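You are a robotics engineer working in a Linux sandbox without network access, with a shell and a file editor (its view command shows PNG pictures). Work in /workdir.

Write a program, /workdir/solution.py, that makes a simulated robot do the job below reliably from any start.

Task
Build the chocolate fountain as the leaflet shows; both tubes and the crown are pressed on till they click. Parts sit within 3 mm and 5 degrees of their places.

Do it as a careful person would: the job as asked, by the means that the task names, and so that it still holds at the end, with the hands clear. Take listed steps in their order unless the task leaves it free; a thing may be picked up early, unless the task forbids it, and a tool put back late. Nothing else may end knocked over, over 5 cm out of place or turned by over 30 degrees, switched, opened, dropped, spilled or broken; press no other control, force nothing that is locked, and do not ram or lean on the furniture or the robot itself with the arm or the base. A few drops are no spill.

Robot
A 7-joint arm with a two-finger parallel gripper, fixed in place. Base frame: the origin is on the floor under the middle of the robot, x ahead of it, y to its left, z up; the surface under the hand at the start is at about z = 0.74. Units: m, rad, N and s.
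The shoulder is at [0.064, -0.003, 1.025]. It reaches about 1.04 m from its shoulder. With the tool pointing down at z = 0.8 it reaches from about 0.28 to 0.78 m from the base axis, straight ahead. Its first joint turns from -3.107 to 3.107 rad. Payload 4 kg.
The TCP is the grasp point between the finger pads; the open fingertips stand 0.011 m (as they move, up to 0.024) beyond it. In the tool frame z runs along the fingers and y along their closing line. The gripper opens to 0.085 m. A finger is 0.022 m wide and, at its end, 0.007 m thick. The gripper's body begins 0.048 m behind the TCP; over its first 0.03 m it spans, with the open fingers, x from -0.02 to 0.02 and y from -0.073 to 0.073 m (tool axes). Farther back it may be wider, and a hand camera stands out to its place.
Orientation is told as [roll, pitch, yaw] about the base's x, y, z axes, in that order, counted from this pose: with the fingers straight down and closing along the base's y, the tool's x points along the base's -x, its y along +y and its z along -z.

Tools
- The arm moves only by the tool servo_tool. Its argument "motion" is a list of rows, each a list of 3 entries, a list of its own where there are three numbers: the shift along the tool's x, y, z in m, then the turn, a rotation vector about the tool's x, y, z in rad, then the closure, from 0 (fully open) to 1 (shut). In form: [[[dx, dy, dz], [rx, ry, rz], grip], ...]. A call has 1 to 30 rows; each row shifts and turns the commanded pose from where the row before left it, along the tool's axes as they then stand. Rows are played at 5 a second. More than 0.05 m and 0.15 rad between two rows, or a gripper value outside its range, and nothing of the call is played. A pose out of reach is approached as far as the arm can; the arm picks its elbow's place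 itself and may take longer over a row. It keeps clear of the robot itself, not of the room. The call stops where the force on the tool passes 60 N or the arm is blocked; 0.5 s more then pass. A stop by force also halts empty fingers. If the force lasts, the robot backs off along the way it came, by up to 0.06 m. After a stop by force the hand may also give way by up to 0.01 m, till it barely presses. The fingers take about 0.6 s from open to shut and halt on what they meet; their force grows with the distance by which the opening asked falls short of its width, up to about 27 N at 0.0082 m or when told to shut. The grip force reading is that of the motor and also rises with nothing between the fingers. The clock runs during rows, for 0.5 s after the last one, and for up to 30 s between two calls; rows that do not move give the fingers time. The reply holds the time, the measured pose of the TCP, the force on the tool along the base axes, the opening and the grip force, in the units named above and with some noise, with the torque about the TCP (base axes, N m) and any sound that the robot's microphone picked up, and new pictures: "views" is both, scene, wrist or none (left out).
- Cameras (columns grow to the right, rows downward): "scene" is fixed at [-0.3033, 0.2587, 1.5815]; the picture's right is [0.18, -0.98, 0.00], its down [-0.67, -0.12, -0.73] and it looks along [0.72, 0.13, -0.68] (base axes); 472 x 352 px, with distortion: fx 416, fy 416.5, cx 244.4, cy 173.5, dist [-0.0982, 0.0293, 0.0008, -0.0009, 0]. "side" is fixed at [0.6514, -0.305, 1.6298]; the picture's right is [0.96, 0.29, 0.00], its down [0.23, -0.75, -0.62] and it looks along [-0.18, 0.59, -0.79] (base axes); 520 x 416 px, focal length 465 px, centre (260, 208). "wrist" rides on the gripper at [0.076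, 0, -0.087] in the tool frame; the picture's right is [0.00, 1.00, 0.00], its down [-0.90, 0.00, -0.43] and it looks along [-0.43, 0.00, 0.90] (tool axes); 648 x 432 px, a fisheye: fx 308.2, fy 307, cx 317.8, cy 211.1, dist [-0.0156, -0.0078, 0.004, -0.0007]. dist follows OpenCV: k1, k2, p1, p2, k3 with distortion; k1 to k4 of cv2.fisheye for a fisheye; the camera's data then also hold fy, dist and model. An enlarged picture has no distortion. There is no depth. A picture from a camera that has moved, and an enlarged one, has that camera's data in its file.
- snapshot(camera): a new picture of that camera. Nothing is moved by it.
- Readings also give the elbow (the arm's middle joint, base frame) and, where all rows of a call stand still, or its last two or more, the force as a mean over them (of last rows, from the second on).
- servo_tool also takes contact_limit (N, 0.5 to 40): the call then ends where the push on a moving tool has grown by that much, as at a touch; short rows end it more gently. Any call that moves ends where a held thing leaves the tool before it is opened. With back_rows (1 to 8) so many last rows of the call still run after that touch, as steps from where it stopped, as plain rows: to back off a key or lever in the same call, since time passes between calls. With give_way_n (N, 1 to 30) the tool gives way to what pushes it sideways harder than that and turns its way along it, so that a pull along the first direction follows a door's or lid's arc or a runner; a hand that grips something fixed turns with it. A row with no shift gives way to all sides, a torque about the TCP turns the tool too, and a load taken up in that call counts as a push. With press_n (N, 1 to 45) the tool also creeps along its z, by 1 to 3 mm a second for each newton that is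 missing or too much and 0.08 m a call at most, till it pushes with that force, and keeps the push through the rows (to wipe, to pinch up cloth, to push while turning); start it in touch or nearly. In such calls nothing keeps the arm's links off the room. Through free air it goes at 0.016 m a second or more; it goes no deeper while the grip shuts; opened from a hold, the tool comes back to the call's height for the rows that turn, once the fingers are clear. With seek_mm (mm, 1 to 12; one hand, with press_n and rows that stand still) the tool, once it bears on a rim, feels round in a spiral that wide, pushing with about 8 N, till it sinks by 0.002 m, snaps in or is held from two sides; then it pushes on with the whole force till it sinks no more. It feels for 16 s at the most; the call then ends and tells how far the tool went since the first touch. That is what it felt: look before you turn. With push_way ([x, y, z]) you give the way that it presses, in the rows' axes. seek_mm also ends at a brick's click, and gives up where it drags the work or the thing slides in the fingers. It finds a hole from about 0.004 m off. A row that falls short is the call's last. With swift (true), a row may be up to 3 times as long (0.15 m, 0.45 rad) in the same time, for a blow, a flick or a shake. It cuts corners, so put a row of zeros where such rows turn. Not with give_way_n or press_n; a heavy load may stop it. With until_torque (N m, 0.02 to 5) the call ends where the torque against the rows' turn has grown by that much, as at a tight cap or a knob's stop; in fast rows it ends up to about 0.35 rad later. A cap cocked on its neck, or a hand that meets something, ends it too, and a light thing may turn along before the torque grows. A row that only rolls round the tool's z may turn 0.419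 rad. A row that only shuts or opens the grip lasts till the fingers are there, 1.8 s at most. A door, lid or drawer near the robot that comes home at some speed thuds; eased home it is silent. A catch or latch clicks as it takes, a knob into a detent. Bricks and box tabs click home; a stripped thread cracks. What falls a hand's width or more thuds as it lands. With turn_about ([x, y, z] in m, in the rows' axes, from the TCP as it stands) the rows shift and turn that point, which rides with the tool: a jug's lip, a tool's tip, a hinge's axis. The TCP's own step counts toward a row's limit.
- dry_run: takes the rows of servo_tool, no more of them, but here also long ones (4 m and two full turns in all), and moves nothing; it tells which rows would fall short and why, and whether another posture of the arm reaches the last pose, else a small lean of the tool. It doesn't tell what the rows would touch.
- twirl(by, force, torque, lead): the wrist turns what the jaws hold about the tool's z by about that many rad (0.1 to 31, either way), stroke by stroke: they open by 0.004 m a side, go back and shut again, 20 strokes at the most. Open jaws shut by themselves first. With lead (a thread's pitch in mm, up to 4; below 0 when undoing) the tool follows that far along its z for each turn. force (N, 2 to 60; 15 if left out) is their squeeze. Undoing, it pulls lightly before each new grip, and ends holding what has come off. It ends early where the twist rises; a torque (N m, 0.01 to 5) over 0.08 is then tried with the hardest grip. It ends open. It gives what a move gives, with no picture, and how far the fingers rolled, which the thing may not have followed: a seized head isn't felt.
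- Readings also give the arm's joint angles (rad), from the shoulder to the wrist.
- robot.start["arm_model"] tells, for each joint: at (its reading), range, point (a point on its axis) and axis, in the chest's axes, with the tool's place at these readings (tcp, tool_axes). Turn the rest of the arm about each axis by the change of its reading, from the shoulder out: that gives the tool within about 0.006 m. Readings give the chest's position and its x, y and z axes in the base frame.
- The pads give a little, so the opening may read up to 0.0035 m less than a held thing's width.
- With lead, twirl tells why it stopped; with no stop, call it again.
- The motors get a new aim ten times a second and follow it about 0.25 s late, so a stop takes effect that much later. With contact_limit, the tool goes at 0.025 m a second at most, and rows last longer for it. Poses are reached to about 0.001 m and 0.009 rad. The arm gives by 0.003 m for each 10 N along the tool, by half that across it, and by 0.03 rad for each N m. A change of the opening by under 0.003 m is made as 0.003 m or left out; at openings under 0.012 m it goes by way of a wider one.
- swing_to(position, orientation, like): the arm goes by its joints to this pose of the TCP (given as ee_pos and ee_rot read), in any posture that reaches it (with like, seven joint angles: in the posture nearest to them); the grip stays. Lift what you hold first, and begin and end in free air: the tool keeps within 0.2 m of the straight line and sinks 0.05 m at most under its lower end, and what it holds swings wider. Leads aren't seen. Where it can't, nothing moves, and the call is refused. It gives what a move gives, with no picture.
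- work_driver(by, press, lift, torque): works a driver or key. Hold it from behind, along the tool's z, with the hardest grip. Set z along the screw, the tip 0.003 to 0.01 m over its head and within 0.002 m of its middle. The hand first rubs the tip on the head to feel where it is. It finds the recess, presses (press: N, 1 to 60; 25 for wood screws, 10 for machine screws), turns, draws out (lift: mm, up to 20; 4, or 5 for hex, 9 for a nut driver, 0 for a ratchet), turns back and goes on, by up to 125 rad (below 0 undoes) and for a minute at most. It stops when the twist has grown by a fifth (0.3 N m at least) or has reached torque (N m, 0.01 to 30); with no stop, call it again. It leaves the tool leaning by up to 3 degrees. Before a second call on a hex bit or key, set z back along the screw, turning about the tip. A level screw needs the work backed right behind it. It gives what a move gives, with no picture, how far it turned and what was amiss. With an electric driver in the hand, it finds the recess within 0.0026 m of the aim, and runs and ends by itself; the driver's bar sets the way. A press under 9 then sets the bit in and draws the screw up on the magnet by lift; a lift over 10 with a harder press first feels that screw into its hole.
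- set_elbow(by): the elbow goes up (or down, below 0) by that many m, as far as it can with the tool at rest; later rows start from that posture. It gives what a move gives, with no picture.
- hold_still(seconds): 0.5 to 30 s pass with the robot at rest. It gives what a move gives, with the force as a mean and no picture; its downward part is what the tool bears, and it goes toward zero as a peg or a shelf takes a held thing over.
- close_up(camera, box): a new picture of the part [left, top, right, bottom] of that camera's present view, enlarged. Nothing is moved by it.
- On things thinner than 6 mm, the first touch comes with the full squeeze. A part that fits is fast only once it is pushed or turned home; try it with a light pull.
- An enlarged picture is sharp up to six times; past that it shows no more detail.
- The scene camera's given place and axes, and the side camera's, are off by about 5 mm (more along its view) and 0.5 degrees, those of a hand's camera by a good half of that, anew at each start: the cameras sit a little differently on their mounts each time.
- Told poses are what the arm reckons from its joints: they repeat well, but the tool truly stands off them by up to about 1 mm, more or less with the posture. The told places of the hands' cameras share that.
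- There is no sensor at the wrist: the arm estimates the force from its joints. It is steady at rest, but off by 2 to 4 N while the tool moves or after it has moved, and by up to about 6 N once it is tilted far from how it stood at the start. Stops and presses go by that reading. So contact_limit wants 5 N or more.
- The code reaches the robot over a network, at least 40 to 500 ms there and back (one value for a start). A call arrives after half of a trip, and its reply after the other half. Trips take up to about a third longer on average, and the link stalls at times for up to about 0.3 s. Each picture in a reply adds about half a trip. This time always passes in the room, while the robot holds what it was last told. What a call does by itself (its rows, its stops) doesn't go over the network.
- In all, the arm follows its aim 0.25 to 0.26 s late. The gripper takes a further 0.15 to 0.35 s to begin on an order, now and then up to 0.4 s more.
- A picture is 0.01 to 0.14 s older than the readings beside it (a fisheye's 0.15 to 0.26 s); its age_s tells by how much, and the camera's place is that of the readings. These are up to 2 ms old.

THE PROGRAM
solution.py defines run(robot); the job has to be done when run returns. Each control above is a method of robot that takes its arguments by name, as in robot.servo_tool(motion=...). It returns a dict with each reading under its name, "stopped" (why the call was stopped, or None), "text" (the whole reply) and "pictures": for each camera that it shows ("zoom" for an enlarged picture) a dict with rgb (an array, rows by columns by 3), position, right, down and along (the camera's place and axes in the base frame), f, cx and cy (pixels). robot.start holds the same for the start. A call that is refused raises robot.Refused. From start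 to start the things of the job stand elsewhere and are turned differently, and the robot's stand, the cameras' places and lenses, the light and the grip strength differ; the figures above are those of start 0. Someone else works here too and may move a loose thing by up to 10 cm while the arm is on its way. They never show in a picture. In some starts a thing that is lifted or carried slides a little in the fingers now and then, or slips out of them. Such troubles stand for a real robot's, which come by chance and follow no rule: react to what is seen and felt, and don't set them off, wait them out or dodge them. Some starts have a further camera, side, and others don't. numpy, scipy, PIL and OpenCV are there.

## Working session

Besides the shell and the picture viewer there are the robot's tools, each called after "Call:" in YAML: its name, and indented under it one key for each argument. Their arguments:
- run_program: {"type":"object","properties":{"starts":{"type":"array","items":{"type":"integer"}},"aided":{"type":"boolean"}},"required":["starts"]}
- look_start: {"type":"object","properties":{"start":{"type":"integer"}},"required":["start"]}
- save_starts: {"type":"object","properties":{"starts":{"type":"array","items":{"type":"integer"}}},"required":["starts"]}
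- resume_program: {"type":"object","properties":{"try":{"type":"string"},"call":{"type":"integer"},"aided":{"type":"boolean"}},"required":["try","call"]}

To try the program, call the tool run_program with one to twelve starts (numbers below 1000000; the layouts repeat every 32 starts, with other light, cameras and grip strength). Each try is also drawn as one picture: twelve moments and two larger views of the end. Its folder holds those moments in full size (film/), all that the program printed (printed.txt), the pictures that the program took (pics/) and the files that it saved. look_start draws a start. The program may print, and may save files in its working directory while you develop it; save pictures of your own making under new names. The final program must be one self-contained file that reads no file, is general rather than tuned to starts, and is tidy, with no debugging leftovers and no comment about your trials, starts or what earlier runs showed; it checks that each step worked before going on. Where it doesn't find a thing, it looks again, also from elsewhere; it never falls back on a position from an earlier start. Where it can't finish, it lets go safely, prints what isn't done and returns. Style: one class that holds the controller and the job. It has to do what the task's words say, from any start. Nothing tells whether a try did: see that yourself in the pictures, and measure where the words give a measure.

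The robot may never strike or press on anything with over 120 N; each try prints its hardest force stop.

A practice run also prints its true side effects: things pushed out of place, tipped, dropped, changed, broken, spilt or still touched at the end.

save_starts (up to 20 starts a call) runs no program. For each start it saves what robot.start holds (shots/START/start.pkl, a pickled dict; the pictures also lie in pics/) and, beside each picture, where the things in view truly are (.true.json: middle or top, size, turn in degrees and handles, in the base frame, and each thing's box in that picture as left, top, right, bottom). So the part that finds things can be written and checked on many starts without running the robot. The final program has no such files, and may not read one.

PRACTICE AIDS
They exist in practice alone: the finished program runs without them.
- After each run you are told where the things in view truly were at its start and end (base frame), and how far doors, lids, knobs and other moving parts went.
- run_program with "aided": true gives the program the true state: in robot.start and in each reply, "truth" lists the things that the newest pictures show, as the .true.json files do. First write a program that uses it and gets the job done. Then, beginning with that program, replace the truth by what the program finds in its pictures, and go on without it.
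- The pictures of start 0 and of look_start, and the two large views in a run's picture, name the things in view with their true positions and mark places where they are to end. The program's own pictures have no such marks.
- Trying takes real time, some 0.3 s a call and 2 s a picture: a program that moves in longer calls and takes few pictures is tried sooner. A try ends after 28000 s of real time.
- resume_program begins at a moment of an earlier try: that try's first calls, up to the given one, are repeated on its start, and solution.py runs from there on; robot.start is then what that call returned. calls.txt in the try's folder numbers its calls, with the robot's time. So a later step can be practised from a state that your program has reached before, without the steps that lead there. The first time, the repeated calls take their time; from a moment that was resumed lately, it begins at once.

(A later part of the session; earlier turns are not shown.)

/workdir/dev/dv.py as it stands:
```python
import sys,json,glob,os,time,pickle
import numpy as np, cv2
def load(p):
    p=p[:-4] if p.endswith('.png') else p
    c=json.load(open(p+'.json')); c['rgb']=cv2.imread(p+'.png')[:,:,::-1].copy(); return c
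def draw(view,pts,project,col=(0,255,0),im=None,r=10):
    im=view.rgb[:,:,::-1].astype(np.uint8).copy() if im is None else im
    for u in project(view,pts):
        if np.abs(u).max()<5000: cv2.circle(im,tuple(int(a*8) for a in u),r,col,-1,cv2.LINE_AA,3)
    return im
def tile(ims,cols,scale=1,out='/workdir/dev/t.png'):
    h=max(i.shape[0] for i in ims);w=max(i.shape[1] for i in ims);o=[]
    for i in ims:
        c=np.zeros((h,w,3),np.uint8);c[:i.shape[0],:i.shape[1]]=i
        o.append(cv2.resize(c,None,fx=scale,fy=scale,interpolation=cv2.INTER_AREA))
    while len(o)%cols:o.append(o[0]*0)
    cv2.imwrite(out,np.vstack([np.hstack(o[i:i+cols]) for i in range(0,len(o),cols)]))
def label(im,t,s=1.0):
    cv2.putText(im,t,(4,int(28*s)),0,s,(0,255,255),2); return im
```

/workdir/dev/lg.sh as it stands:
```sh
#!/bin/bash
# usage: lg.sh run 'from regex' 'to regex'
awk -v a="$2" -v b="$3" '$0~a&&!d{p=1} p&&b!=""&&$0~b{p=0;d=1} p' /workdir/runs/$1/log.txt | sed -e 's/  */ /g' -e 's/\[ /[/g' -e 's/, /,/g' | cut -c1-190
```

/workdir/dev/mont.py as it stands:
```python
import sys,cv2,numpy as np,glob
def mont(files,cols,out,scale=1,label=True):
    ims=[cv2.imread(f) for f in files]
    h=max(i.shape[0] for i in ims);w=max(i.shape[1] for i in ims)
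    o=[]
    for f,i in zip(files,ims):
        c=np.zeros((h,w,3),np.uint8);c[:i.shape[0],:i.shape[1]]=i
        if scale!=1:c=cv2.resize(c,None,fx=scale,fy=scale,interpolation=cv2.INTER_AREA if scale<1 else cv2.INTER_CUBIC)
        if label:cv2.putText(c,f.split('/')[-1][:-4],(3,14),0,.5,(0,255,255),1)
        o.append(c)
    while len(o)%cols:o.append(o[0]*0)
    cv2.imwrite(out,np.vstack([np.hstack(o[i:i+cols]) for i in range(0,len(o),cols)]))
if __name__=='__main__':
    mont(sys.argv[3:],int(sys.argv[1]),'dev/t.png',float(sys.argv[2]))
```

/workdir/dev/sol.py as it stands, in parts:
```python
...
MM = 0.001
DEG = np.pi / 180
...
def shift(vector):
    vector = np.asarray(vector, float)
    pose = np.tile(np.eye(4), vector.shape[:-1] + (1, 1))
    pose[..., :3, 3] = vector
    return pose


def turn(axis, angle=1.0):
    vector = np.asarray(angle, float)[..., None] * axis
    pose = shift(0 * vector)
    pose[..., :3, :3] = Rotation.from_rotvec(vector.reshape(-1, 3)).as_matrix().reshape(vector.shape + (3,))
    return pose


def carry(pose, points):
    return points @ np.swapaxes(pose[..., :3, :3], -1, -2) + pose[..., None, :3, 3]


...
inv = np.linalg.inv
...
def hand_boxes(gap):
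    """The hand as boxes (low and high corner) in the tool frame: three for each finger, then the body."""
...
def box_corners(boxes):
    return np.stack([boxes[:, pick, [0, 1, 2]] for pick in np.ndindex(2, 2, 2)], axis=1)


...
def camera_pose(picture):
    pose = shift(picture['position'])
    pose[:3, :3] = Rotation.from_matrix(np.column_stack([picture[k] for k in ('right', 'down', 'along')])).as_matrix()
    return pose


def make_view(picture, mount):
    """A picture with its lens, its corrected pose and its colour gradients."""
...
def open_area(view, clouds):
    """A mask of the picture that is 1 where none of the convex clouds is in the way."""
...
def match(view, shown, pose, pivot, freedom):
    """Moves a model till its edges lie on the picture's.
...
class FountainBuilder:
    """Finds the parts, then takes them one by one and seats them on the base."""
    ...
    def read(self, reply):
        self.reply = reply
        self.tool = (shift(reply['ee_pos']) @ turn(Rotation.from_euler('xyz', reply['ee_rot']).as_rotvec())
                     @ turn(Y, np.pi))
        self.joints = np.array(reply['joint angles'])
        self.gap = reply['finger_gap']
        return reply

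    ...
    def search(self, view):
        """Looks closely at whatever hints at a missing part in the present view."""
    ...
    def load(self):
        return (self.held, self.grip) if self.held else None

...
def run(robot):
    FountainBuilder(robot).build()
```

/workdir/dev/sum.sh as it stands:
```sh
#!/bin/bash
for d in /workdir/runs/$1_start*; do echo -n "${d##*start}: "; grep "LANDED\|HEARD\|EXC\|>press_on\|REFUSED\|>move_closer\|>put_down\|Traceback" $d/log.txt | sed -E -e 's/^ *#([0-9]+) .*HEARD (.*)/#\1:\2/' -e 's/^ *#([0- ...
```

Call:
run_program:
  starts: [15,16,17,19,22,27,28,30,6,9]
  aided: true

```text
start 15: the program ran to its end; ended at 849 s after 543 calls; force stops 0; side effects: none; picture: runs/027_start15/film.png
truly, at the start (base frame, m): fountain base middle [0.575, 0.017, 0.789], turned -98.0 degrees; steel basin middle [0.583, 0.203, 0.754], turned -91.0 degrees; white auger middle [0.573, 0.42, 0.814], turned -79.0 degrees; large tier middle [0.63, -0.145, 0.757], turned -90.0 degrees; medium tier middle [0.701, -0.321, 0.756], turned -107.0 degrees; small tier middle [0.427, -0.058, 0.754], turned 18.0 degrees; long tube middle [0.738, -0.027, 0.76], turned -94.0 degrees; stepped tube middle [0.496, -0.168, 0.76], turned 93.0 degrees; steel crown middle [0.439, 0.098, 0.752], turned 150.0 degrees; auger stand middle [0.573, 0.42, 0.752], turned -79.0 degrees
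truly, at the end (base frame, m): fountain base middle [0.575, 0.017, 0.789], turned -98.0 degrees; steel basin middle [0.575, 0.017, 0.816], turned -105.0 degrees; white auger middle [0.575, 0.017, 0.888], turned -98.0 degrees; large tier middle [0.575, 0.018, 0.859], turned -93.0 degrees; medium tier middle [0.64, -0.123, 0.756], turned -98.0 degrees; small tier middle [0.427, -0.058, 0.754], turned 18.0 degrees; long tube middle [0.575, 0.017, 0.855], turned -101.0 degrees; stepped tube middle [0.575, 0.017, 0.927], turned 99.0 degrees; steel crown middle [0.439, 0.098, 0.752], turned 150.0 degrees
Mishap: the basin slipped out of the fingers.
Mishap: the long tube slipped out of the fingers.
Mishap: the large tier slipped out of the fingers.
Mishap: the stepped tube slipped out of the fingers.
Mishap: the medium tier slipped out of the fingers.
Mishap: the medium tier slipped out of the fingers.
Mishap: the medium tier slipped out of the fingers.
Mishap: the medium tier slipped out of the fingers.
Mishap: the medium tier slipped out of the fingers.
Not done: the medium tier is not in place, the small tier is not in place, the crown is not in place.

start 16: the program ran to its end; ended at 571 s after 369 calls; force stops 0; side effects: none; picture: runs/027_start16/film.png
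truly, at the start (base frame, m): fountain base middle [0.355, 0.584, 0.789], turned 133.0 degrees; steel basin middle [0.161, 0.467, 0.754], turned 44.0 degrees; white auger middle [0.105, 0.612, 0.814], turned -48.0 degrees; large tier middle [0.414, 0.376, 0.757], turned -120.0 degrees; medium tier middle [0.584, 0.234, 0.756], turned -48.0 degrees; small tier middle [0.424, 0.164, 0.754], turned 49.0 degrees; long tube middle [0.712, 0.074, 0.76], turned 83.0 degrees; stepped tube middle [0.668, 0.306, 0.76], turned -124.0 degrees; steel crown middle [0.3, 0.302, 0.752], turned 130.0 degrees; auger stand middle [0.105, 0.612, 0.752], turned -48.0 degrees
truly, at the end (base frame, m): fountain base middle [0.355, 0.584, 0.789], turned 133.0 degrees; steel basin middle [0.355, 0.584, 0.816], turned 23.0 degrees; white auger middle [0.355, 0.584, 0.888], turned -49.0 degrees; large tier middle [0.356, 0.584, 0.859], turned -121.0 degrees; medium tier middle [0.584, 0.234, 0.756], turned -48.0 degrees; small tier middle [0.424, 0.164, 0.754], turned 49.0 degrees; long tube middle [0.355, 0.584, 0.855], turned -51.0 degrees; stepped tube middle [0.425, 0.493, 0.76], turned 122.0 degrees; steel crown middle [0.3, 0.302, 0.752], turned 130.0 degrees
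Mishap: the basin slipped out of the fingers.
Mishap: the long tube slipped out of the fingers.
Mishap: the large tier slipped out of the fingers.
Mishap: the stepped tube slipped out of the fingers.
Mishap: the stepped tube cannot be reached.
Mishap: the stepped tube cannot be reached.
Mishap: the stepped tube cannot be reached.
Mishap: the stepped tube cannot be reached.
Not done: the stepped tube is not in place, the medium tier is not in place, the small tier is not in place, the crown is not in place.

start 17: the program ran to its end; ended at 811 s after 579 calls; force stops 0; side effects: none; picture: runs/027_start17/film.png
truly, at the start (base frame, m): fountain base middle [0.566, 0.387, 0.789], turned -145.0 degrees; steel basin middle [0.414, 0.517, 0.754], turned -42.0 degrees; white auger middle [0.262, 0.654, 0.814], turned -48.0 degrees; large tier middle [0.699, 0.275, 0.757], turned -46.0 degrees; medium tier middle [0.869, 0.229, 0.756], turned -177.0 degrees; small tier middle [0.764, -0.04, 0.754], turned -47.0 degrees; long tube middle [0.402, 0.303, 0.76], turned 61.0 degrees; stepped tube middle [0.54, 0.153, 0.76], turned -99.0 degrees; steel crown middle [0.195, 0.514, 0.752], turned 119.0 degrees; auger stand middle [0.262, 0.654, 0.752], turned -48.0 degrees
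truly, at the end (base frame, m): fountain base middle [0.566, 0.387, 0.789], turned -145.0 degrees; steel basin middle [0.566, 0.388, 0.816], turned -66.0 degrees; white auger middle [0.566, 0.388, 0.888], turned -55.0 degrees; large tier middle [0.566, 0.388, 0.859], turned -169.0 degrees; medium tier middle [0.566, 0.388, 0.895], turned -127.0 degrees; small tier middle [0.566, 0.388, 0.928], turned -7.0 degrees; long tube middle [0.566, 0.388, 0.855], turned -76.0 degrees; stepped tube middle [0.566, 0.388, 0.927], turned -115.0 degrees; steel crown middle [0.566, 0.388, 0.964], turned 93.0 degrees; fountain leaflet middle [0.618, 0.716, 0.873], turned -51.0 degrees
Mishap: the basin slipped out of the fingers.
Mishap: the long tube slipped out of the fingers.
Mishap: the large tier is no longer where it was.
Mishap: the large tier slipped out of the fingers.
Mishap: the stepped tube slipped out of the fingers.
Mishap: the medium tier slipped out of the fingers.
Mishap: the small tier slipped out of the fingers.
Mishap: the crown slipped out of the fingers.
The fountain is built.

start 19: the program ran to its end; ended at 1150 s after 635 calls; force stops 0; side effects: none; picture: runs/027_start19/film.png
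truly, at the start (base frame, m): fountain base middle [0.557, 0.452, 0.789], turned 29.0 degrees; steel basin middle [0.383, 0.567, 0.754], turned -53.0 degrees; white auger middle [0.229, 0.641, 0.814], turned -51.0 degrees; large tier middle [0.748, 0.37, 0.757], turned -38.0 degrees; medium tier middle [0.887, 0.269, 0.756], turned 100.0 degrees; small tier middle [0.528, 0.228, 0.754], turned 136.0 degrees; long tube middle [0.665, 0.248, 0.76], turned 13.0 degrees; stepped tube middle [0.747, 0.142, 0.76], turned 9.0 degrees; steel crown middle [0.463, 0.305, 0.752], turned 135.0 degrees
truly, at the end (base frame, m): fountain base middle [0.557, 0.452, 0.789], turned 29.0 degrees; steel basin middle [0.558, 0.452, 0.816], turned -71.0 degrees; white auger middle [0.558, 0.452, 0.888], turned -60.0 degrees; large tier middle [0.558, 0.452, 0.859], turned -126.0 degrees; medium tier middle [0.559, 0.452, 0.895], turned 131.0 degrees; small tier middle [0.554, 0.454, 0.956], turned 139.0 degrees; long tube middle [0.558, 0.452, 0.855], turned -48.0 degrees; stepped tube middle [0.558, 0.452, 0.927], turned -50.0 degrees; steel crown middle [0.463, 0.305, 0.752], turned 135.0 degrees
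Mishap: the basin slipped out of the fingers.
Mishap: the long tube slipped out of the fingers.
Mishap: the large tier slipped out of the fingers.
Mishap: the stepped tube slipped out of the fingers.
Mishap: the stepped tube slipped out of the fingers.
Mishap: the medium tier slipped out of the fingers.
Mishap: the small tier slipped out of the fingers.
Mishap: the small tier slipped out of the fingers.
Mishap: the small tier is nowhere to be seen.
Mishap: the small tier is nowhere to be seen.
Mishap: the small tier is nowhere to be seen.
Not done: the small tier is not in place, the crown is not in place.

start 22: the program ran to its end; ended at 888 s after 623 calls; force stops 0; side effects: none; picture: runs/027_start22/film.png
truly, at the start (base frame, m): fountain base middle [0.444, 0.345, 0.789], turned 50.0 degrees; steel basin middle [0.394, 0.588, 0.754], turned -37.0 degrees; white auger middle [0.169, 0.611, 0.814], turned -56.0 degrees; large tier middle [0.586, 0.486, 0.757], turned -65.0 degrees; medium tier middle [0.719, 0.157, 0.756], turned 86.0 degrees; small tier middle [0.577, 0.24, 0.754], turned 138.0 degrees; long tube middle [0.693, 0.335, 0.76], turned 146.0 degrees; stepped tube middle [0.512, 0.13, 0.76], turned -116.0 degrees; steel crown middle [0.3, 0.442, 0.752], turned -57.0 degrees; auger stand middle [0.169, 0.611, 0.752], turned -56.0 degrees
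truly, at the end (base frame, m): fountain base middle [0.444, 0.345, 0.789], turned 50.0 degrees; steel basin middle [0.445, 0.346, 0.816], turned -64.0 degrees; white auger middle [0.445, 0.345, 0.888], turned -130.0 degrees; large tier middle [0.444, 0.345, 0.859], turned 137.0 degrees; medium tier middle [0.445, 0.346, 0.895], turned -37.0 degrees; small tier middle [0.444, 0.346, 0.928], turned -135.0 degrees; long tube middle [0.444, 0.345, 0.855], turned 2.0 degrees; stepped tube middle [0.444, 0.345, 0.927], turned -174.0 degrees; steel crown middle [0.444, 0.345, 0.964], turned -67.0 degrees
Mishap: the basin slipped out of the fingers.
Mishap: the long tube slipped out of the fingers.
Mishap: the large tier slipped out of the fingers.
Mishap: the stepped tube slipped out of the fingers.
Mishap: the medium tier slipped out of the fingers.
Mishap: the small tier slipped out of the fingers.
Mishap: the small tier is no longer where it was.
Mishap: the crown slipped out of the fingers.
The fountain is built.

start 27: the program ran to its end; ended at 795 s after 611 calls; force stops 0; side effects: none; picture: runs/027_start27/film.png
truly, at the start (base frame, m): fountain base middle [0.401, 0.317, 0.789], turned -52.0 degrees; steel basin middle [0.255, 0.451, 0.754], turned -42.0 degrees; white auger middle [0.16, 0.563, 0.814], turned -37.0 degrees; large tier middle [0.574, 0.202, 0.757], turned -104.0 degrees; medium tier middle [0.621, -0.109, 0.756], turned -88.0 degrees; small tier middle [0.218, 0.253, 0.754], turned 76.0 degrees; long tube middle [0.407, 0.119, 0.76], turned -165.0 degrees; stepped tube middle [0.494, 0.061, 0.76], turned 176.0 degrees; steel crown middle [0.067, 0.487, 0.752], turned -81.0 degrees; auger stand middle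 [0.16, 0.563, 0.752], turned -37.0 degrees; fountain leaflet middle [0.432, 0.7, 0.873], turned -62.0 degrees
truly, at the end (base frame, m): fountain base middle [0.401, 0.317, 0.789], turned -52.0 degrees; steel basin middle [0.402, 0.317, 0.816], turned -70.0 degrees; white auger middle [0.401, 0.317, 0.888], turned -52.0 degrees; large tier middle [0.402, 0.317, 0.859], turned -90.0 degrees; medium tier middle [0.402, 0.317, 0.895], turned 134.0 degrees; small tier middle [0.402, 0.317, 0.928], turned 59.0 degrees; long tube middle [0.402, 0.317, 0.855], turned 117.0 degrees; stepped tube middle [0.402, 0.317, 0.927], turned 179.0 degrees; steel crown middle [0.402, 0.317, 0.964], turned -118.0 degrees
Mishap: the basin slipped out of the fingers.
Mishap: the long tube slipped out of the fingers.
Mishap: the large tier slipped out of the fingers.
Mishap: the stepped tube slipped out of the fingers.
Mishap: the medium tier slipped out of the fingers.
Mishap: the small tier slipped out of the fingers.
Mishap: the crown slipped out of the fingers.
The fountain is built.

start 28: the program ran to its end; ended at 825 s after 598 calls; force stops 0; side effects: fountain medium was dropped, not set down; fountain large was dropped, not set down; fountain basin was dropped, not set down; picture: runs/027_start28/film.png
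truly, at the start (base frame, m): fountain base middle [0.319, 0.385, 0.789], turned -42.0 degrees; steel basin middle [0.174, 0.508, 0.754], turned -49.0 degrees; white auger middle [0.025, 0.616, 0.814], turned -50.0 degrees; large tier middle [0.504, 0.321, 0.757], turned 134.0 degrees; medium tier middle [0.658, 0.193, 0.756], turned -159.0 degrees; small tier middle [0.307, 0.151, 0.754], turned 162.0 degrees; long tube middle [0.406, 0.23, 0.76], turned -33.0 degrees; stepped tube middle [0.522, 0.151, 0.76], turned 70.0 degrees; steel crown middle [0.13, 0.34, 0.752], turned -101.0 degrees
truly, at the end (base frame, m): fountain base middle [0.319, 0.385, 0.789], turned -42.0 degrees; steel basin middle [0.318, 0.385, 0.816], turned -74.0 degrees; white auger middle [0.319, 0.385, 0.888], turned -41.0 degrees; large tier middle [0.319, 0.386, 0.859], turned -15.0 degrees; medium tier middle [0.318, 0.385, 0.895], turned -107.0 degrees; small tier middle [0.318, 0.385, 0.928], turned -114.0 degrees; long tube middle [0.318, 0.385, 0.855], turned -104.0 degrees; stepped tube middle [0.318, 0.385, 0.927], turned -90.0 degrees; steel crown middle [0.318, 0.385, 0.964], turned -108.0 degrees; fountain leaflet middle [0.348, 0.704, 0.873], turned -40.0 degrees
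Mishap: the basin slipped out of the fingers.
Mishap: the long tube slipped out of the fingers.
Mishap: the large tier slipped out of the fingers.
Mishap: the stepped tube slipped out of the fingers.
Mishap: the medium tier slipped out of the fingers.
Mishap: the small tier slipped out of the fingers.
Mishap: the crown slipped out of the fingers.
The fountain is built.

start 30: the program ran to its end; ended at 405 s after 246 calls; force stops 0; side effects: none; picture: runs/027_start30/film.png
truly, at the start (base frame, m): fountain base middle [0.432, 0.314, 0.789], turned -41.0 degrees; steel basin middle [0.228, 0.421, 0.754], turned -133.0 degrees; white auger middle [0.086, 0.514, 0.814], turned -71.0 degrees; large tier middle [0.548, 0.202, 0.757], turned -45.0 degrees; medium tier middle [0.74, 0.14, 0.756], turned 15.0 degrees; small tier middle [0.325, 0.159, 0.754], turned -103.0 degrees; long tube middle [0.479, 0.045, 0.76], turned 9.0 degrees; stepped tube middle [0.599, -0.029, 0.76], turned 16.0 degrees; steel crown middle [0.434, 0.123, 0.752], turned 16.0 degrees
truly, at the end (base frame, m): fountain base middle [0.432, 0.314, 0.789], turned -41.0 degrees; steel basin middle [0.432, 0.315, 0.816], turned -162.0 degrees; white auger middle [0.151, 0.547, 0.753], turned -1.0 degrees; large tier middle [0.548, 0.202, 0.757], turned -45.0 degrees; medium tier middle [0.74, 0.14, 0.756], turned 15.0 degrees; small tier middle [0.325, 0.159, 0.754], turned -103.0 degrees; long tube middle [0.479, 0.045, 0.76], turned 9.0 degrees; stepped tube middle [0.599, -0.029, 0.76], turned 16.0 degrees; steel crown middle [0.434, 0.123, 0.752], turned 16.0 degrees
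Mishap: the basin slipped out of the fingers.
Mishap: the auger slipped out of the fingers.
Mishap: the hand met something on its way to the auger.
Mishap: the auger has shifted.
Mishap: the auger is no longer where it was.
Mishap: the auger is nowhere to be seen.
Not done: the auger is not in place, the long tube is not in place, the large tier is not in place, the stepped tube is not in place, the medium tier is not in place, the small tier is not in place, the crown is not in place.

start 6: the program ran to its end; ended at 1071 s after 719 calls; force stops 0; side effects: none; picture: runs/027_start6/film.png
truly, at the start (base frame, m): fountain base middle [0.417, 0.404, 0.789], turned -53.0 degrees; steel basin middle [0.25, 0.519, 0.754], turned -43.0 degrees; white auger middle [0.167, 0.647, 0.814], turned -25.0 degrees; large tier middle [0.616, 0.336, 0.757], turned 156.0 degrees; medium tier middle [0.714, 0.204, 0.756], turned -115.0 degrees; small tier middle [0.561, 0.118, 0.754], turned -151.0 degrees; long tube middle [0.44, 0.11, 0.76], turned -41.0 degrees; stepped tube middle [0.436, 0.236, 0.76], turned 39.0 degrees; steel crown middle [0.088, 0.58, 0.752], turned -82.0 degrees
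truly, at the end (base frame, m): fountain base middle [0.417, 0.404, 0.789], turned -53.0 degrees; steel basin middle [0.417, 0.403, 0.816], turned -63.0 degrees; white auger middle [0.416, 0.404, 0.888], turned -53.0 degrees; large tier middle [0.417, 0.403, 0.859], turned 163.0 degrees; medium tier middle [0.417, 0.404, 0.895], turned 140.0 degrees; small tier middle [0.416, 0.403, 0.928], turned -117.0 degrees; long tube middle [0.417, 0.403, 0.855], turned -61.0 degrees; stepped tube middle [0.417, 0.403, 0.927], turned -75.0 degrees; steel crown middle [0.142, 0.591, 0.763], turned -54.0 degrees; auger stand middle [0.167, 0.648, 0.752], turned -25.0 degrees; fountain leaflet middle [0.33, 0.78, 0.873], turned -54.0 degrees
Mishap: the basin slipped out of the fingers.
Mishap: the long tube slipped out of the fingers.
Mishap: the large tier slipped out of the fingers.
Mishap: the stepped tube slipped out of the fingers.
Mishap: the medium tier slipped out of the fingers.
Mishap: the medium tier slipped out of the fingers.
Mishap: the small tier slipped out of the fingers.
Mishap: the small tier slipped out of the fingers.
Mishap: the crown slipped out of the fingers.
Mishap: the crown is nowhere to be seen.
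Mishap: the crown is nowhere to be seen.
Mishap: the crown is nowhere to be seen.
Mishap: the crown is no longer where it was.
Not done: the crown is not in place.

start 9: the program ran to its end; ended at 1031 s after 601 calls; force stops 0; side effects: none; picture: runs/027_start9/film.png
truly, at the start (base frame, m): fountain base middle [0.497, 0.405, 0.789], turned -42.0 degrees; steel basin middle [0.354, 0.527, 0.754], turned -47.0 degrees; white auger middle [0.216, 0.648, 0.814], turned -10.0 degrees; large tier middle [0.624, 0.277, 0.757], turned -41.0 degrees; medium tier middle [0.8, 0.228, 0.756], turned -122.0 degrees; small tier middle [0.467, 0.242, 0.754], turned 142.0 degrees; long tube middle [0.682, 0.119, 0.76], turned -72.0 degrees; stepped tube middle [0.463, 0.121, 0.76], turned -26.0 degrees; steel crown middle [0.268, 0.417, 0.752], turned -125.0 degrees; auger stand middle [0.216, 0.648, 0.752], turned -10.0 degrees
truly, at the end (base frame, m): fountain base middle [0.497, 0.405, 0.789], turned -42.0 degrees; steel basin middle [0.497, 0.406, 0.816], turned -65.0 degrees; white auger middle [0.497, 0.405, 0.888], turned -42.0 degrees; large tier middle [0.496, 0.406, 0.859], turned -44.0 degrees; medium tier middle [0.497, 0.406, 0.895], turned 40.0 degrees; small tier middle [0.497, 0.405, 0.928], turned 139.0 degrees; long tube middle [0.497, 0.406, 0.855], turned -65.0 degrees; stepped tube middle [0.497, 0.406, 0.927], turned 174.0 degrees; steel crown middle [0.497, 0.406, 0.964], turned -139.0 degrees; fountain leaflet middle [0.515, 0.69, 0.873], turned -42.0 degrees
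Mishap: the basin slipped out of the fingers.
Mishap: the long tube slipped out of the fingers.
Mishap: the large tier slipped out of the fingers.
Mishap: the stepped tube slipped out of the fingers.
Mishap: the medium tier slipped out of the fingers.
Mishap: the small tier slipped out of the fingers.
Mishap: the crown slipped out of the fingers.
The fountain is built.
```

```bash
cd /workdir && dev/sum.sh 027 | sed -e "s/ *LANDED ('[a-z ]*', \[[0-9.-]*, [0-9.-]*, \([0-9.]*\)\], \([0-9]*\), [-0-9]*)/ (z\1 t\2)/g" -e 's/ slipped out of the fingers/ slip/g' -e 's/the //g' | cut -c1-700; dev/lg.sh 027_start15 'LANDED .*medium' '' | grep "plan lean\|measure\]\|gf [1-9]\|EXC\|check_grip\]" | sed -E 's/moved \[[^]]*\]//; s/fit\[measure\] zoom medium tier/M/' | grep -v "gap 0.0 gf 2[0-9] $" | cut -c1-150 | head -40
```

```text
15: #61:thud (z0.754 t0) [look_past_load: basin slip] #169:thud (z0.76 t86) [look_past_load: long tube slip] move_closer long tube put_down  #256:snap (z0.757 t0) [add: large tier slip] (z0.76 t97) [add: stepped tube slip] #403:snap [look_past_load: medium tier slip] [take: medium tier slip] (z0.756 t0) [look_past_load: medium tier slip] #515:thud [look_past_load: medium tier slip] [take: medium tier slip] 
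16: #62:thud (z0.754 t0) [look_past_load: basin slip] (z0.76 t86) [look_past_load: long tube slip] #240:snap #264:thud (z0.757 t0) [look_past_load: large tier slip] (z0.76 t97) [look_past_load: stepped tube slip] move_closer stepped tube [move_closer: stepped tube cannot be reached] move_closer stepped tube [move_closer: stepped tube cannot be reached] move_closer stepped tube [move_closer: stepped tube cannot be reached] move_closer stepped tube [move_closer: stepped tube cannot be reached] 
17: (z0.754 t0) [look_past_load: basin slip] #171:thud (z0.76 t86) [look_past_load: long tube slip] #226:snap [measure: large tier is no longer where it was] #264:thud (z0.757 t0) [look_past_load: large tier slip] #332:thud (z0.76 t97) [look_past_load: stepped tube slip] #384:snap (z0.756 t0) [add: medium tier slip] (z0.754 t0) [add: small tier slip] (z0.752 t0) [look_past_load: crown slip] #574:snap 
19: #46:thud (z0.754 t0) [look_past_load: basin slip] (z0.76 t86) [add: long tube slip] #217:snap #238:thud (z0.757 t0) [look_past_load: large tier slip] #307:thud (z0.76 t97) [look_past_load: stepped tube slip] #334:thud [look_past_load: stepped tube slip] #391:snap #412:thud (z0.756 t0) [look_past_load: medium tier slip] #478:thud (z0.754 t0) [look_past_load: small tier slip] [pass_gate: small tier slip] #548:REF [find: small tier is nowhere to be seen] #588:REF [find: small tier is nowhere to be seen] [find: small tier is nowhere to be seen] 
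22: #51:thud (z0.754 t0) [look_past_load: basin slip] #172:thud (z0.76 t86) [look_past_load: long tube slip] #230:snap (z0.757 t0) [add: large tier slip] (z0.759 t97) [add: stepped tube slip] #382:pop #388:snap, snap (z0.756 t0) [add: medium tier slip] (z0.754 t0) [add: small tier slip] [measure: small tier is no longer where it was] #568:thud (z0.752 t0) [look_past_load: crown slip] #617:snap, pop #618:snap 
27: #64:thud (z0.754 t0) [look_past_load: basin slip] (z0.76 t86) [add: long tube slip] #235:snap #264:thud (z0.757 t0) [look_past_load: large tier slip] (z0.76 t97) [add: stepped tube slip] #385:snap (z0.756 t0) [look_past_load: medium tier slip] #485:thud (z0.754 t0) [look_past_load: small tier slip] (z0.752 t0) [add: crown slip] #606:snap 
28: #57:thud (z0.754 t0) [look_past_load: basin slip] #106:REF #162:thud (z0.76 t86) [look_past_load: long tube slip] #226:snap #257:thud (z0.757 t0) [look_past_load: large tier slip] (z0.76 t97) [look_past_load: stepped tube slip] #393:snap #420:thud (z0.756 t0) [look_past_load: medium tier slip] (z0.754 t0) [add: small tier slip] (z0.752 t0) [add: crown slip] #593:snap 
30: (z0.754 t0) [add: basin slip] #124:thud [look_past_load: auger slip] [take: hand met something on its way to auger] [take: auger has shifted] [measure: auger is no longer where it was] #237:REF [find: auger is nowhere to be seen] 
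6: (z0.754 t0) [add: basin slip] (z0.76 t86) [add: long tube slip] #204:snap #228:thud (z0.757 t0) [look_past_load: large tier slip] (z0.76 t97) [add: stepped tube slip] #355:snap (z0.756 t0) [look_past_load: medium tier slip] [take: medium tier slip] [take: small tier slip] (z0.754 t0) [add: small tier slip] (z0.763 t151) [add: crown slip] #608:REF [find: crown is nowhere to be seen] #650:REF [find: crown is nowhere to be seen] [find: crown is nowhere to be seen] [measure: crown is no longer where it was] 
9: (z0.754 t0) [add: basin slip] (z0.76 t86) [add: long tube slip] #219:snap (z0.757 t0) [add: large tier slip] (z0.76 t97) [look_past_load: stepped tube slip] #367:snap #391:thud (z0.756 t0) [look_past_load: medium tier slip] (z0.754 t0) [add: small tier slip] #527:thud (z0.752 t0) [look_past_load: crown slip] #578:snap, pop press_on small tier #599:snap 
 EXC in look_past_load RuntimeError('the medium tier slipped out of the fingers')
 plan lean 45 gap 63 cpu 2.2
 M score 0.55 n 208 at [572.9 -258.6 755.9]  tilt 0.0 az 0 yaw 0.0 ERR [-0.1 0.4 -0.1] tilt 0 yaw -93.0 (#505)
 M score 0.59 n 199 at [572.9 -258.6 756. ]  tilt 0.0 az 0 yaw 0.0 ERR [-0.1 0.4 -0. ] tilt 0 yaw -93.0 (#507)
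 M score 0.58 n 156 at [573.3 -258.9 756. ]  tilt 0.0 az 0 yaw 0.0 ERR [0.3 0.1 -0. ] tilt 0 yaw -93.0 (#510)
 #511 795.1 servo 4x d[0. 0. 0.] r0.0 -> p[576.3,-249.1,784.8] f[0.3,2.0,-2.3] gap 46.0 gf 33 
 #512 797.2 servo 7x d[42.4 -0. -42.4] r0.0 -> p[576.0,-249.1,844.6] f[2.2,1.3,-3.3] gap 46.0 gf 33 
 fit[check_grip] zoom medium tier score 0.56 n 155 at [574. -259. 815.8]  tilt 0.2 az -29 yaw -0.0 ERR [-0. -0. -0.2] tilt 0 yaw -93.0 (#513)
 #514 798.9 swing [-0.05 0.85 0.04 1.28 0.77 1.25 -2.23] dq0.01 -> p[593.2,-251.6,909.3] f[0.8,0.1,-1.7] gap 46.0 gf 33 
 #515 800.5 swing [0.57 0.53 0. 1. 0.67 1.79 -2.11] dq0.36 -> p[624.8,-99.8,1021.4] f[0.7,6.9,5.6] gap 19.6 gf 3 STOP ing le HEARD thud
 EXC in look_past_load RuntimeError('the medium tier slipped out of the fingers')
 plan lean 45 gap 63 cpu 2.4
 M score 0.55 n 207 at [643.7 -117.1 755.8]  tilt 0.0 az 0 yaw 0.0 ERR [0.7 -1.1 -0.2] tilt 0 yaw -96.0 (#531)
 M score 0.57 n 199 at [643.6 -117.4 756. ]  tilt 0.0 az 0 yaw 0.0 ERR [0.6 -1.4 0. ] tilt 0 yaw -96.0 (#533)
 M score 0.53 n 157 at [643.2 -117.6 755.2]  tilt 0.0 az 0 yaw 0.0 ERR [0.2 -1.6 -0.8] tilt 0 yaw -96.0 (#539)
 #540 843.4 servo 4x d[0. 0. 0.] r0.0 -> p[640.3,-127.1,784.8] f[0.7,2.5,1.5] gap 45.5 gf 33 
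 #541 845.1 servo 6x d[42.4 0. -42.4] r0.0 -> p[640.0,-127.3,844.8] f[0.2,1.8,1.4] gap 21.6 gf 3 STOP row 6: 
 EXC in take RuntimeError('the medium tier slipped out of the fingers')
```

```bash
cd /workdir && cat > dev/tk.py <<'EOF'
import sys,glob,re,collections
rows=[]
for pat in sys.argv[1:]:
  for d in sorted(glob.glob('/workdir/runs/%s_start*'%pat)):
    lean=None;cur=None
    for l in open(d+'/log.txt'):
        m=re.search(r'plan lean (-?\d+)',l)
        if m: lean=int(m[1])
        m=re.match(r'>+take (.*)',l)
        if m: cur=dict(run=d.split('/')[-1].replace('_start','/'),part=m[1].strip(),lean=lean,gap=None,out='ok')
        m=re.search(r'#\d+ ([\d.]+) servo +4x d\[0. 0. 0.\].* gap ([\d.]+) gf (\d+)',l)
        if m and cur and cur['gap'] is None and int(m[3])>15 and float(m[2])>3: cur.update(gap=float(m[2]),gf=int(m[3]),t=float(m[1])); rows.append(cur)
        m=re.search(r'#\d+ ([\d.]+) ',l)
        if m: now=float(m[1])
        if cur and 'FORCED' in l: cur['out']='forced'
        if cur and 'EXC' in l and 'slipped' in l and cur['out']=='ok': cur['out']='SLIP%.0fs'%(now-cur['t'])
by=collections.defaultdict(list)
for r in rows: by[r['part'],r['lean']//15*15].append(r)
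for k in sorted(by):
    v=by[k]; print(k,len(v),'gap %.1f-%.1f'%(min(r['gap'] for r in v),max(r['gap'] for r in v)),[(r['run'],r['lean'],r['gap'],r['out']) for r in v if 'SLIP' in r['out']] or '')
EOF
python dev/tk.py 023 024 026 027 | sed -e "s/'//g"
```

```text
(auger, -90) 1 gap 8.7-8.7 
(auger, 0) 37 gap 8.4-9.0 [(027/30, 0, 8.9, SLIP5s)]
(auger, 15) 2 gap 8.7-9.0 
(basin, 0) 46 gap 25.9-26.9 [(024/21, 0, 26.0, SLIP2s), (024/23, 0, 26.7, SLIP2s)]
(crown, -15) 2 gap 50.8-51.4 
(crown, 0) 27 gap 50.0-51.7 [(024/11, 5, 51.2, SLIP1s), (024/26, 5, 50.0, SLIP4s)]
(large tier, -45) 1 gap 40.0-40.0 
(large tier, 30) 33 gap 38.4-40.1 
(long tube, -105) 1 gap 32.3-32.3 
(long tube, -90) 13 gap 32.4-32.9 
(long tube, -75) 5 gap 32.3-33.3 
(long tube, -60) 1 gap 33.3-33.3 
(long tube, -45) 2 gap 32.7-32.7 
(long tube, 45) 8 gap 32.8-33.3 
(long tube, 60) 3 gap 32.8-32.8 
(long tube, 75) 1 gap 32.8-32.8 
(long tube, 120) 1 gap 33.3-33.3 
(long tube, 135) 1 gap 32.4-32.4 
(medium tier, -45) 2 gap 46.8-47.3 
(medium tier, 30) 4 gap 46.5-47.1 
(medium tier, 45) 32 gap 45.5-47.4 [(024/5, 45, 47.2, SLIP4s), (027/15, 45, 46.0, SLIP6s), (027/15, 45, 46.5, SLIP2s), (027/15, 45, 46.0, SLIP5s), (027/15, 45, 45.5, SLIP2s), (027/6, 45, 46.7, SLIP1s)]
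(small tier, -15) 4 gap 38.8-39.3 
(small tier, 0) 26 gap 38.7-40.0 [(027/19, 10, 38.8, SLIP18s), (027/6, 0, 39.1, SLIP1s)]
(small tier, 30) 1 gap 39.1-39.1 
(stepped tube, -90) 7 gap 38.4-39.7 
(stepped tube, -75) 7 gap 38.9-40.0 [(024/21, -70, 40.0, SLIP5s)]
(stepped tube, -60) 1 gap 40.0-40.0 
(stepped tube, -45) 1 gap 39.5-39.5 
(stepped tube, 45) 3 gap 39.2-40.1 
(stepped tube, 60) 6 gap 38.7-40.0 
(stepped tube, 75) 6 gap 38.9-40.0 
(stepped tube, 90) 4 gap 39.1-40.0 [(027/19, 95, 39.1, SLIP7s)]
```

```bash
cd /workdir && cat dev/pl1.py; dev/lg.sh 027_start30 'EXC.*auger slipped' '' | grep "fit\[.*auger s[c]\|plan lean\|EXC\|STOP" | sed -E 's/moved \[[^]]*\]//' | cut -c1-165 | head -24; dev/lg.sh 027_start19 '>pass_gate small' '>add small' | cut -c1-150 | head -14; for s in 19 6 30; do ls runs/027_start$s/pics | grep wrist.png | tail -32 | tr '\n' ' ' | sed 's/_wrist.png//g'; echo; done
```

```text
import sys; sys.path.insert(0,'/workdir/dev')
from dv import *
from sol import *
np.set_printoptions(suppress=True,linewidth=200)
N={'base':'fountain base','basin':'steel basin','auger':'white auger','crown':'steel crown','leaflet':'fountain leaflet'}
def truth(k):
    T={t['name']:t for f in glob.glob(f'/workdir/shots/{k}/pics/*.true.json') for t in json.load(open(f))['things']}
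    try: T.update(json.load(open('/workdir/runs/010_start%d/log.json'%(96+k)))['truth'])
    except Exception: pass
    T.setdefault('auger stand',T['white auger']);return T
def world(k,flip=0):
    b=FountainBuilder(SimpleNamespace(start=pickle.load(open(f'/workdir/shots/{k}/start.pkl','rb'))));T=truth(k)
    b.pin_yaw=T['fountain base']['yaw']*DEG
    for n,p in b.things.items():
        t=T.get(N.get(n,n))
        if t is None or p is AUGER: continue
        if p is LEAFLET: b.places[n]=shift([*t['centre'][:2],TABLE])@turn(Z,(t['yaw']+90)*DEG)
        else: b.note(p,resting(p,t['centre'],p.rests[0]*DEG if t['tilt']>45 else 0,(t['yaw']+180*flip*(t['tilt']>45))*DEG))
    return b
def lean(grip): 
    h=inv(grip);return np.degrees(np.arctan2(h[2,0],-h[2,2]))
if __name__=='__main__':
  for k in range(int(sys.argv[1]),int(sys.argv[2])):
   for flip in (0,1):
    b=world(k,flip);o=[]
    for part in STEPS:
        if flip==0 or 'tube' in part.name:
            t0=time.time();g=b.plan_take(part,b.places[part.name],b.seats(part))
            if g is None:o.append('%s NONE(%.1fs)'%(part.name[:4],time.time()-t0))
            else:
                g,gap=g;P=b.places[part.name];o.append('%s %3.0f%s%s'%(part.name[:2],lean(g),'n' if gap<part.band[2]*MM+.01 else '',' roll%.0f'%np.degrees(np.arcsin((P@inv(g))[2,1])) if abs((P@inv(g))[2,1])>.05 else '')+('(%.0fs)'%(time.time()-t0) if time.time()-t0>4 else ''))
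        b.built.append(part);b.note(BASE,b.places['base']);b.auger_is_loose|=part is AUGER
    print(k if not flip else ' //',' | '.join(o),end='\n' if flip else '')
 EXC in look_past_load RuntimeError('the auger slipped out of the fingers')
 fit[search] zoom auger score 0.30 n 241 at [138.1 502.5 752. ]  tilt 89.7 az 83 yaw -8.5 ERR [-6.9 -43.5 -0. ] tilt 90 yaw -7.0 (#134)
 fit[search] zoom auger score 0.56 n 244 at [142.4 548.2 750.8]  tilt 88.6 az 82 yaw -8.5 ERR [-2.6 2.2 -1.2] tilt 90 yaw -7.0 (#134)
 fit[locate] wide auger score 0.38 n 261 at [143.1 546.7 752.9]  tilt 88.5 az 83 yaw -7.1 ERR [-1.9 0.7 0.9] tilt 90 yaw -7.0 (#138)
 plan lean 80 gap 25 cpu 0.1
 fit[measure] zoom auger score 0.50 n 226 at [143.8 547.2 754.4]  tilt 88.5 az 83 yaw -9.0 ERR [-1.2 1.2 2.4] tilt 90 yaw -7.0 (#143)
 fit[measure] zoom auger score 0.43 n 201 at [142.8 544.8 752.9]  tilt 88.8 az 84 yaw -158.3 ERR [-2.2 -1.2 0.9] tilt 90 yaw -7.0 (#145)
 #146 228.9 servo cont=8 9x d[-3.2 -21.6 38.2] r35.4 -> p[126.4,613.0,773.3] f[1.1,3.6,5.9] gap 24.8 gf 0 STOP row 9: 
 EXC in take RuntimeError('the hand met something on its way to the auger')
 fit[locate] wide auger score 0.34 n 261 at [148.8 546.2 752.8]  tilt 87.2 az 89 yaw -4.9 ERR [-2.2 -0.8 -0.2] tilt 90 yaw -1.0 (#155)
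 fit[locate] zoom auger score 0.50 n 263 at [149.9 546.6 751.3]  tilt 86.5 az 89 yaw -3.9 ERR [-1.1 -0.4 -1.7] tilt 90 yaw -1.0 (#155)
 plan lean 80 gap 25 cpu 0.1
 fit[measure] zoom auger score 0.38 n 229 at [150. 550.6 754.7]  tilt 86.5 az 89 yaw -2.7 ERR [-1. 3.6 1.7] tilt 90 yaw -1.0 (#160)
 fit[measure] zoom auger score 0.31 n 210 at [150.7 551.8 755.2]  tilt 86.7 az 88 yaw -2.0 ERR [-0.3 4.8 2.2] tilt 90 yaw -1.0 (#162)
 fit[measure] zoom auger score 0.36 n 124 at [150.1 550.8 751.9]  tilt 86.8 az 86 yaw -3.0 ERR [-0.9 3.8 -1.1] tilt 90 yaw -1.0 (#166)
 EXC in take RuntimeError('the auger has shifted')
 fit[locate] wide auger score 0.41 n 261 at [149.1 548.2 754.4]  tilt 87.1 az 89 yaw -1.5 ERR [-1.9 1.2 1.4] tilt 90 yaw -1.0 (#175)
 plan lean 80 gap 25 cpu 0.1
 fit[measure] zoom auger score 0.38 n 235 at [150.1 550.3 754.6]  tilt 87.2 az 89 yaw -1.8 ERR [-0.9 3.3 1.6] tilt 90 yaw -1.0 (#180)
 fit[measure] zoom auger score 0.34 n 210 at [149.6 550.5 753.9]  tilt 87.1 az 89 yaw -1.4 ERR [-1.4 3.5 0.9] tilt 90 yaw -1.0 (#182)
 EXC in measure RuntimeError('the auger is no longer where it was')
 fit[measure] zoom auger score 0.20 n 126 at [150.8 550.6 752.8]  tilt 87.1 az 89 yaw -0.8 ERR [-0.2 3.6 -0.2] tilt 90 yaw -1.0 (#184)
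 fit[search] zoom auger score 0.23 n 266 at [148.8 498. 752.3]  tilt 92.4 az 89 yaw 177.8 ERR [-2.2 -49. -0.7] tilt 90 yaw -1.0 (#192)
 fit[search] zoom auger score 0.18 n 252 at [552.3 702.4 752.3]  tilt 86.3 az 52 yaw 144.5 ERR [401.3 155.4 -0.7] tilt 90 yaw -1.0 (#200)
>>>pass_gate small tier
 #511 918.1 servo cont=7 10x d[-11.5 -0. 47.6] r0.0 -> p[555.0,449.1,1009.3] f[0.4,0.1,1.2] gap 23.2 gf 2 STOP row 9: 
 TEXT moment: [-0.08,-0.03,0.3] | stopped in row 9: the held thing left the tool; the commanded pose is now the measured one
 EXC in pass_gate RuntimeError('the small tier slipped out of the fingers')
>draw_back 
 #513 922.0 servo 4x d[0. 0. 0.] r0.0 -> p[555.1,449.1,1009.4] f[0.0,0.7,1.5] gap 56.0 gf 0 
 #514 924.8 servo 9x d[-0. 0. -90.] r0.0 -> p[539.1,435.7,1097.5] f[-0.5,1.1,-0.5] gap 55.7 gf 0 
540 568 571 574 578 581 584 589 593 597 603 607 612 616 620 623 626 630 634 638 644 649 653 656 660 663 666 670 674 679 683 688 
633 637 642 645 649 654 658 665 670 675 678 682 686 690 694 698 702 708 714 719 723 727 732 735 739 744 748 753 757 760 765 769 
000 008 017 023 028 055 082 087 136 156 159 166 184 208 225 230 239 244 249 253 257 263 268 280 285 
```

```bash
cd /workdir && python dev/mont.py 3 0.75 runs/027_start30/ov_143_auger.jpg runs/027_start30/ov_162_auger.jpg runs/027_start30/ov_166_auger.jpg; cat dev/dv.py | head -30
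```

```text
import sys,json,glob,os,time,pickle
import numpy as np, cv2
def load(p):
    p=p[:-4] if p.endswith('.png') else p
    c=json.load(open(p+'.json')); c['rgb']=cv2.imread(p+'.png')[:,:,::-1].copy(); return c
def draw(view,pts,project,col=(0,255,0),im=None,r=10):
    im=view.rgb[:,:,::-1].astype(np.uint8).copy() if im is None else im
    for u in project(view,pts):
        if np.abs(u).max()<5000: cv2.circle(im,tuple(int(a*8) for a in u),r,col,-1,cv2.LINE_AA,3)
    return im
def tile(ims,cols,scale=1,out='/workdir/dev/t.png'):
    h=max(i.shape[0] for i in ims);w=max(i.shape[1] for i in ims);o=[]
    for i in ims:
        c=np.zeros((h,w,3),np.uint8);c[:i.shape[0],:i.shape[1]]=i
        o.append(cv2.resize(c,None,fx=scale,fy=scale,interpolation=cv2.INTER_AREA))
    while len(o)%cols:o.append(o[0]*0)
    cv2.imwrite(out,np.vstack([np.hstack(o[i:i+cols]) for i in range(0,len(o),cols)]))
def label(im,t,s=1.0):
    cv2.putText(im,t,(4,int(28*s)),0,s,(0,255,255),2); return im
```

View /workdir/dev/t.png

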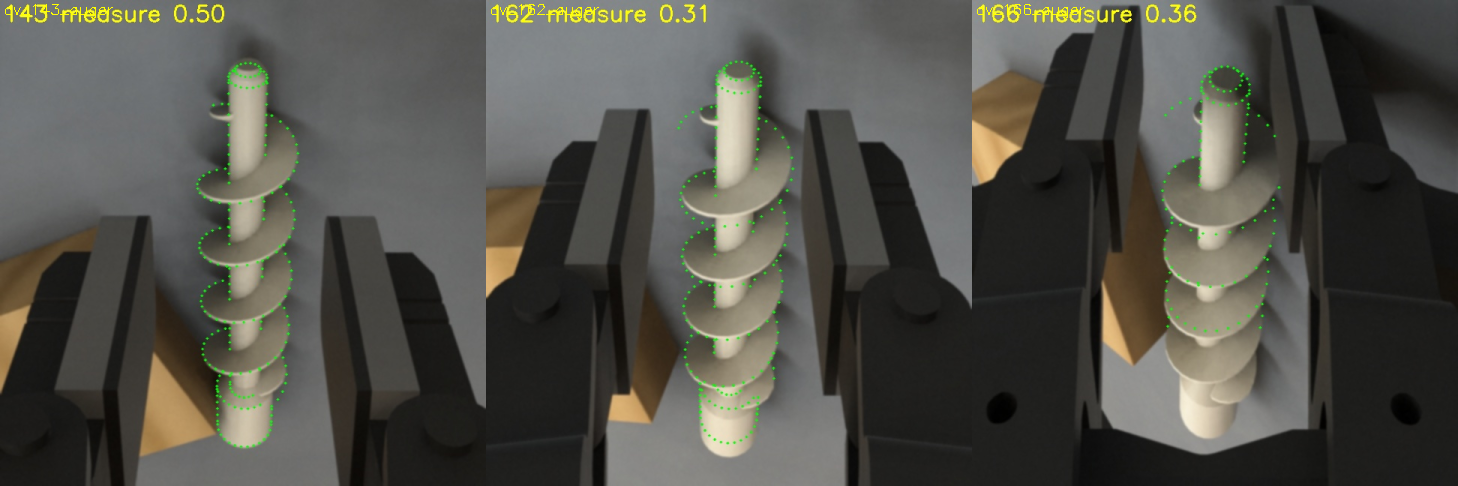

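```bash
cd /workdir && cat > dev/off.py <<'EOF'
import sys,re; sys.path.insert(0,'/workdir/dev')
from dv import *
import sol
from sol import *
np.set_printoptions(suppress=True,linewidth=200,precision=1)
def B(run):
    k=int(run.split('start')[1])
    b=FountainBuilder(SimpleNamespace(start=pickle.load(open(f'/workdir/shots/{k}/start.pkl','rb'))))
    m=re.findall(r'mount \[(.*?)\] \[(.*?)\]',open(f'/workdir/runs/{run}/log.txt').read())[-1]
    b.mount=shift(np.array(m[0].split(),float)*MM)@turn(np.array(m[1].split(),float)*DEG); b.run=run; b.gap=0
    return b
def V(b,name,gap=None):
    p=load(f'/workdir/runs/{b.run}/pics/{name}')
    if gap is not None: b.gap=gap
    v=make_view(p,b.mount)
    if 'wrist' in name: b.tool=camera_pose(p)@inv(b.camera)
    else: b.tool=None
    if b.tool is not None: v.open=open_area(v,[carry(b.tool,c) for c in box_corners(hand_boxes(b.gap)[:7])])
    return v
def ang(p): return 'tilt %.1f az %.0f'%(np.degrees(np.arccos(np.clip(p[2,2],-1,1))),np.degrees(np.arctan2(p[1,2],p[0,2])))
EOF
dev/lg.sh 026_start8 'LANDED' '' | grep "fit\[.* auger sc\|plan lean\|EXC\|STOP" | sed -E 's/moved \[[^]]*\]//' | cut -c1-150 | tail -12; ls runs/026_start8/pics | grep png | tail -22 | tr '\n' ' '; cat runs/026_start8/pics/148_zoom.json
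```

```text
 fit[locate] wide auger score 0.46 n 259 at [198.3 548.9 753.1]  tilt 91.3 az 15 yaw -75.7 ERR [-1.7 1.9 0.1] tilt 90 yaw -75.0 (#132)
 plan lean -90 gap 25 cpu 0.1
 fit[measure] zoom auger score 0.59 n 250 at [199.2 547.4 752.8]  tilt 91.3 az 15 yaw -76.2 ERR [-0.8 0.4 -0.2] tilt 90 yaw -75.0 (#137)
 fit[measure] zoom auger score 0.57 n 233 at [199. 547. 753.2]  tilt 91.3 az 16 yaw -76.0 ERR [-1. 0. 0.2] tilt 90 yaw -75.0 (#139)
 fit[measure] zoom auger score 0.51 n 215 at [197.9 546.2 754.2]  tilt 91.3 az 16 yaw -75.6 ERR [-2.1 -0.8 1.2] tilt 90 yaw -75.0 (#142)
 fit[check_grip] zoom auger score 0.49 n 220 at [198. 547.7 812.6]  tilt 89.7 az 15 yaw -74.7 ERR [-2. -0.3 -0.4] tilt 90 yaw -75.0 (#145)
 fit[check_grip] zoom auger score 0.42 n 214 at [350.6 326. 1058.1]  tilt 99.5 az -132 yaw 132.7 ERR [-0.4 1. 0.1] tilt 99 yaw 132.0 (#150)
 fit[check_grip] zoom auger score 0.36 n 213 at [377.4 354.9 943.2]  tilt 0.5 az 9 yaw 53.7 ERR [-0.6 -0.1 -1.8] tilt 1 yaw 55.0 (#154)
 fit[check_grip] zoom auger score 0.39 n 215 at [378.5 355.1 908.1]  tilt 1.3 az -81 yaw 53.7 ERR [-1.5 -0.9 -1.9] tilt 0 yaw 55.0 (#157)
 #163 255.2 servo cont=7 7x d[18.1 0.1 0.3] r0.0 -> p[385.3,342.0,955.2] f[-2.6,1.1,1.5] gap 8.7 gf 34 STOP row 6: 
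 fit[is_seated] zoom auger score 0.43 n 261 at [378.3 353.9 891.8]  tilt 0.4 az -95 yaw 143.5 ERR [-1.7 -0.1 3.8] tilt 0 yaw 52.0 (#169)
 fit[is_seated] zoom auger score 0.47 n 129 at [379.2 354.3 888.4]  tilt 0.1 az 122 yaw 53.5 ERR [-0.8 0.3 0.4] tilt 0 yaw 52.0 (#175)
129_zoom.png 132_zoom.png 137_scene.png 142_wrist.png 143_zoom.png 147_wrist.png 148_zoom.png 151_wrist.png 152_zoom.png 153_zoom.png 158_wrist.png 164_zoom.png 166_zoom.png 170_zoom.png 173_zoom.png 178_zoom.png 179_zoom.png 184_zoom.png 187_zoom.png 200_zoom.png 206_zoom.png 207_zoom.png {"position": [0.3873, 0.4669, 1.2393], "right": [0.8185, -0.5745, 0.0015], "down": [-0.5736, -0.817, 0.0598], "along": [-0.0331, -0.0497, -0.9982], "f": 1397.3, "cx": 1024.3, "cy": 159.0, "age_s": 0.197}
```

```bash
cd /workdir && python dev/mont.py 2 1.0 runs/026_start8/pics/153_zoom.png runs/026_start8/pics/170_zoom.png
```

```text
(no output)
```

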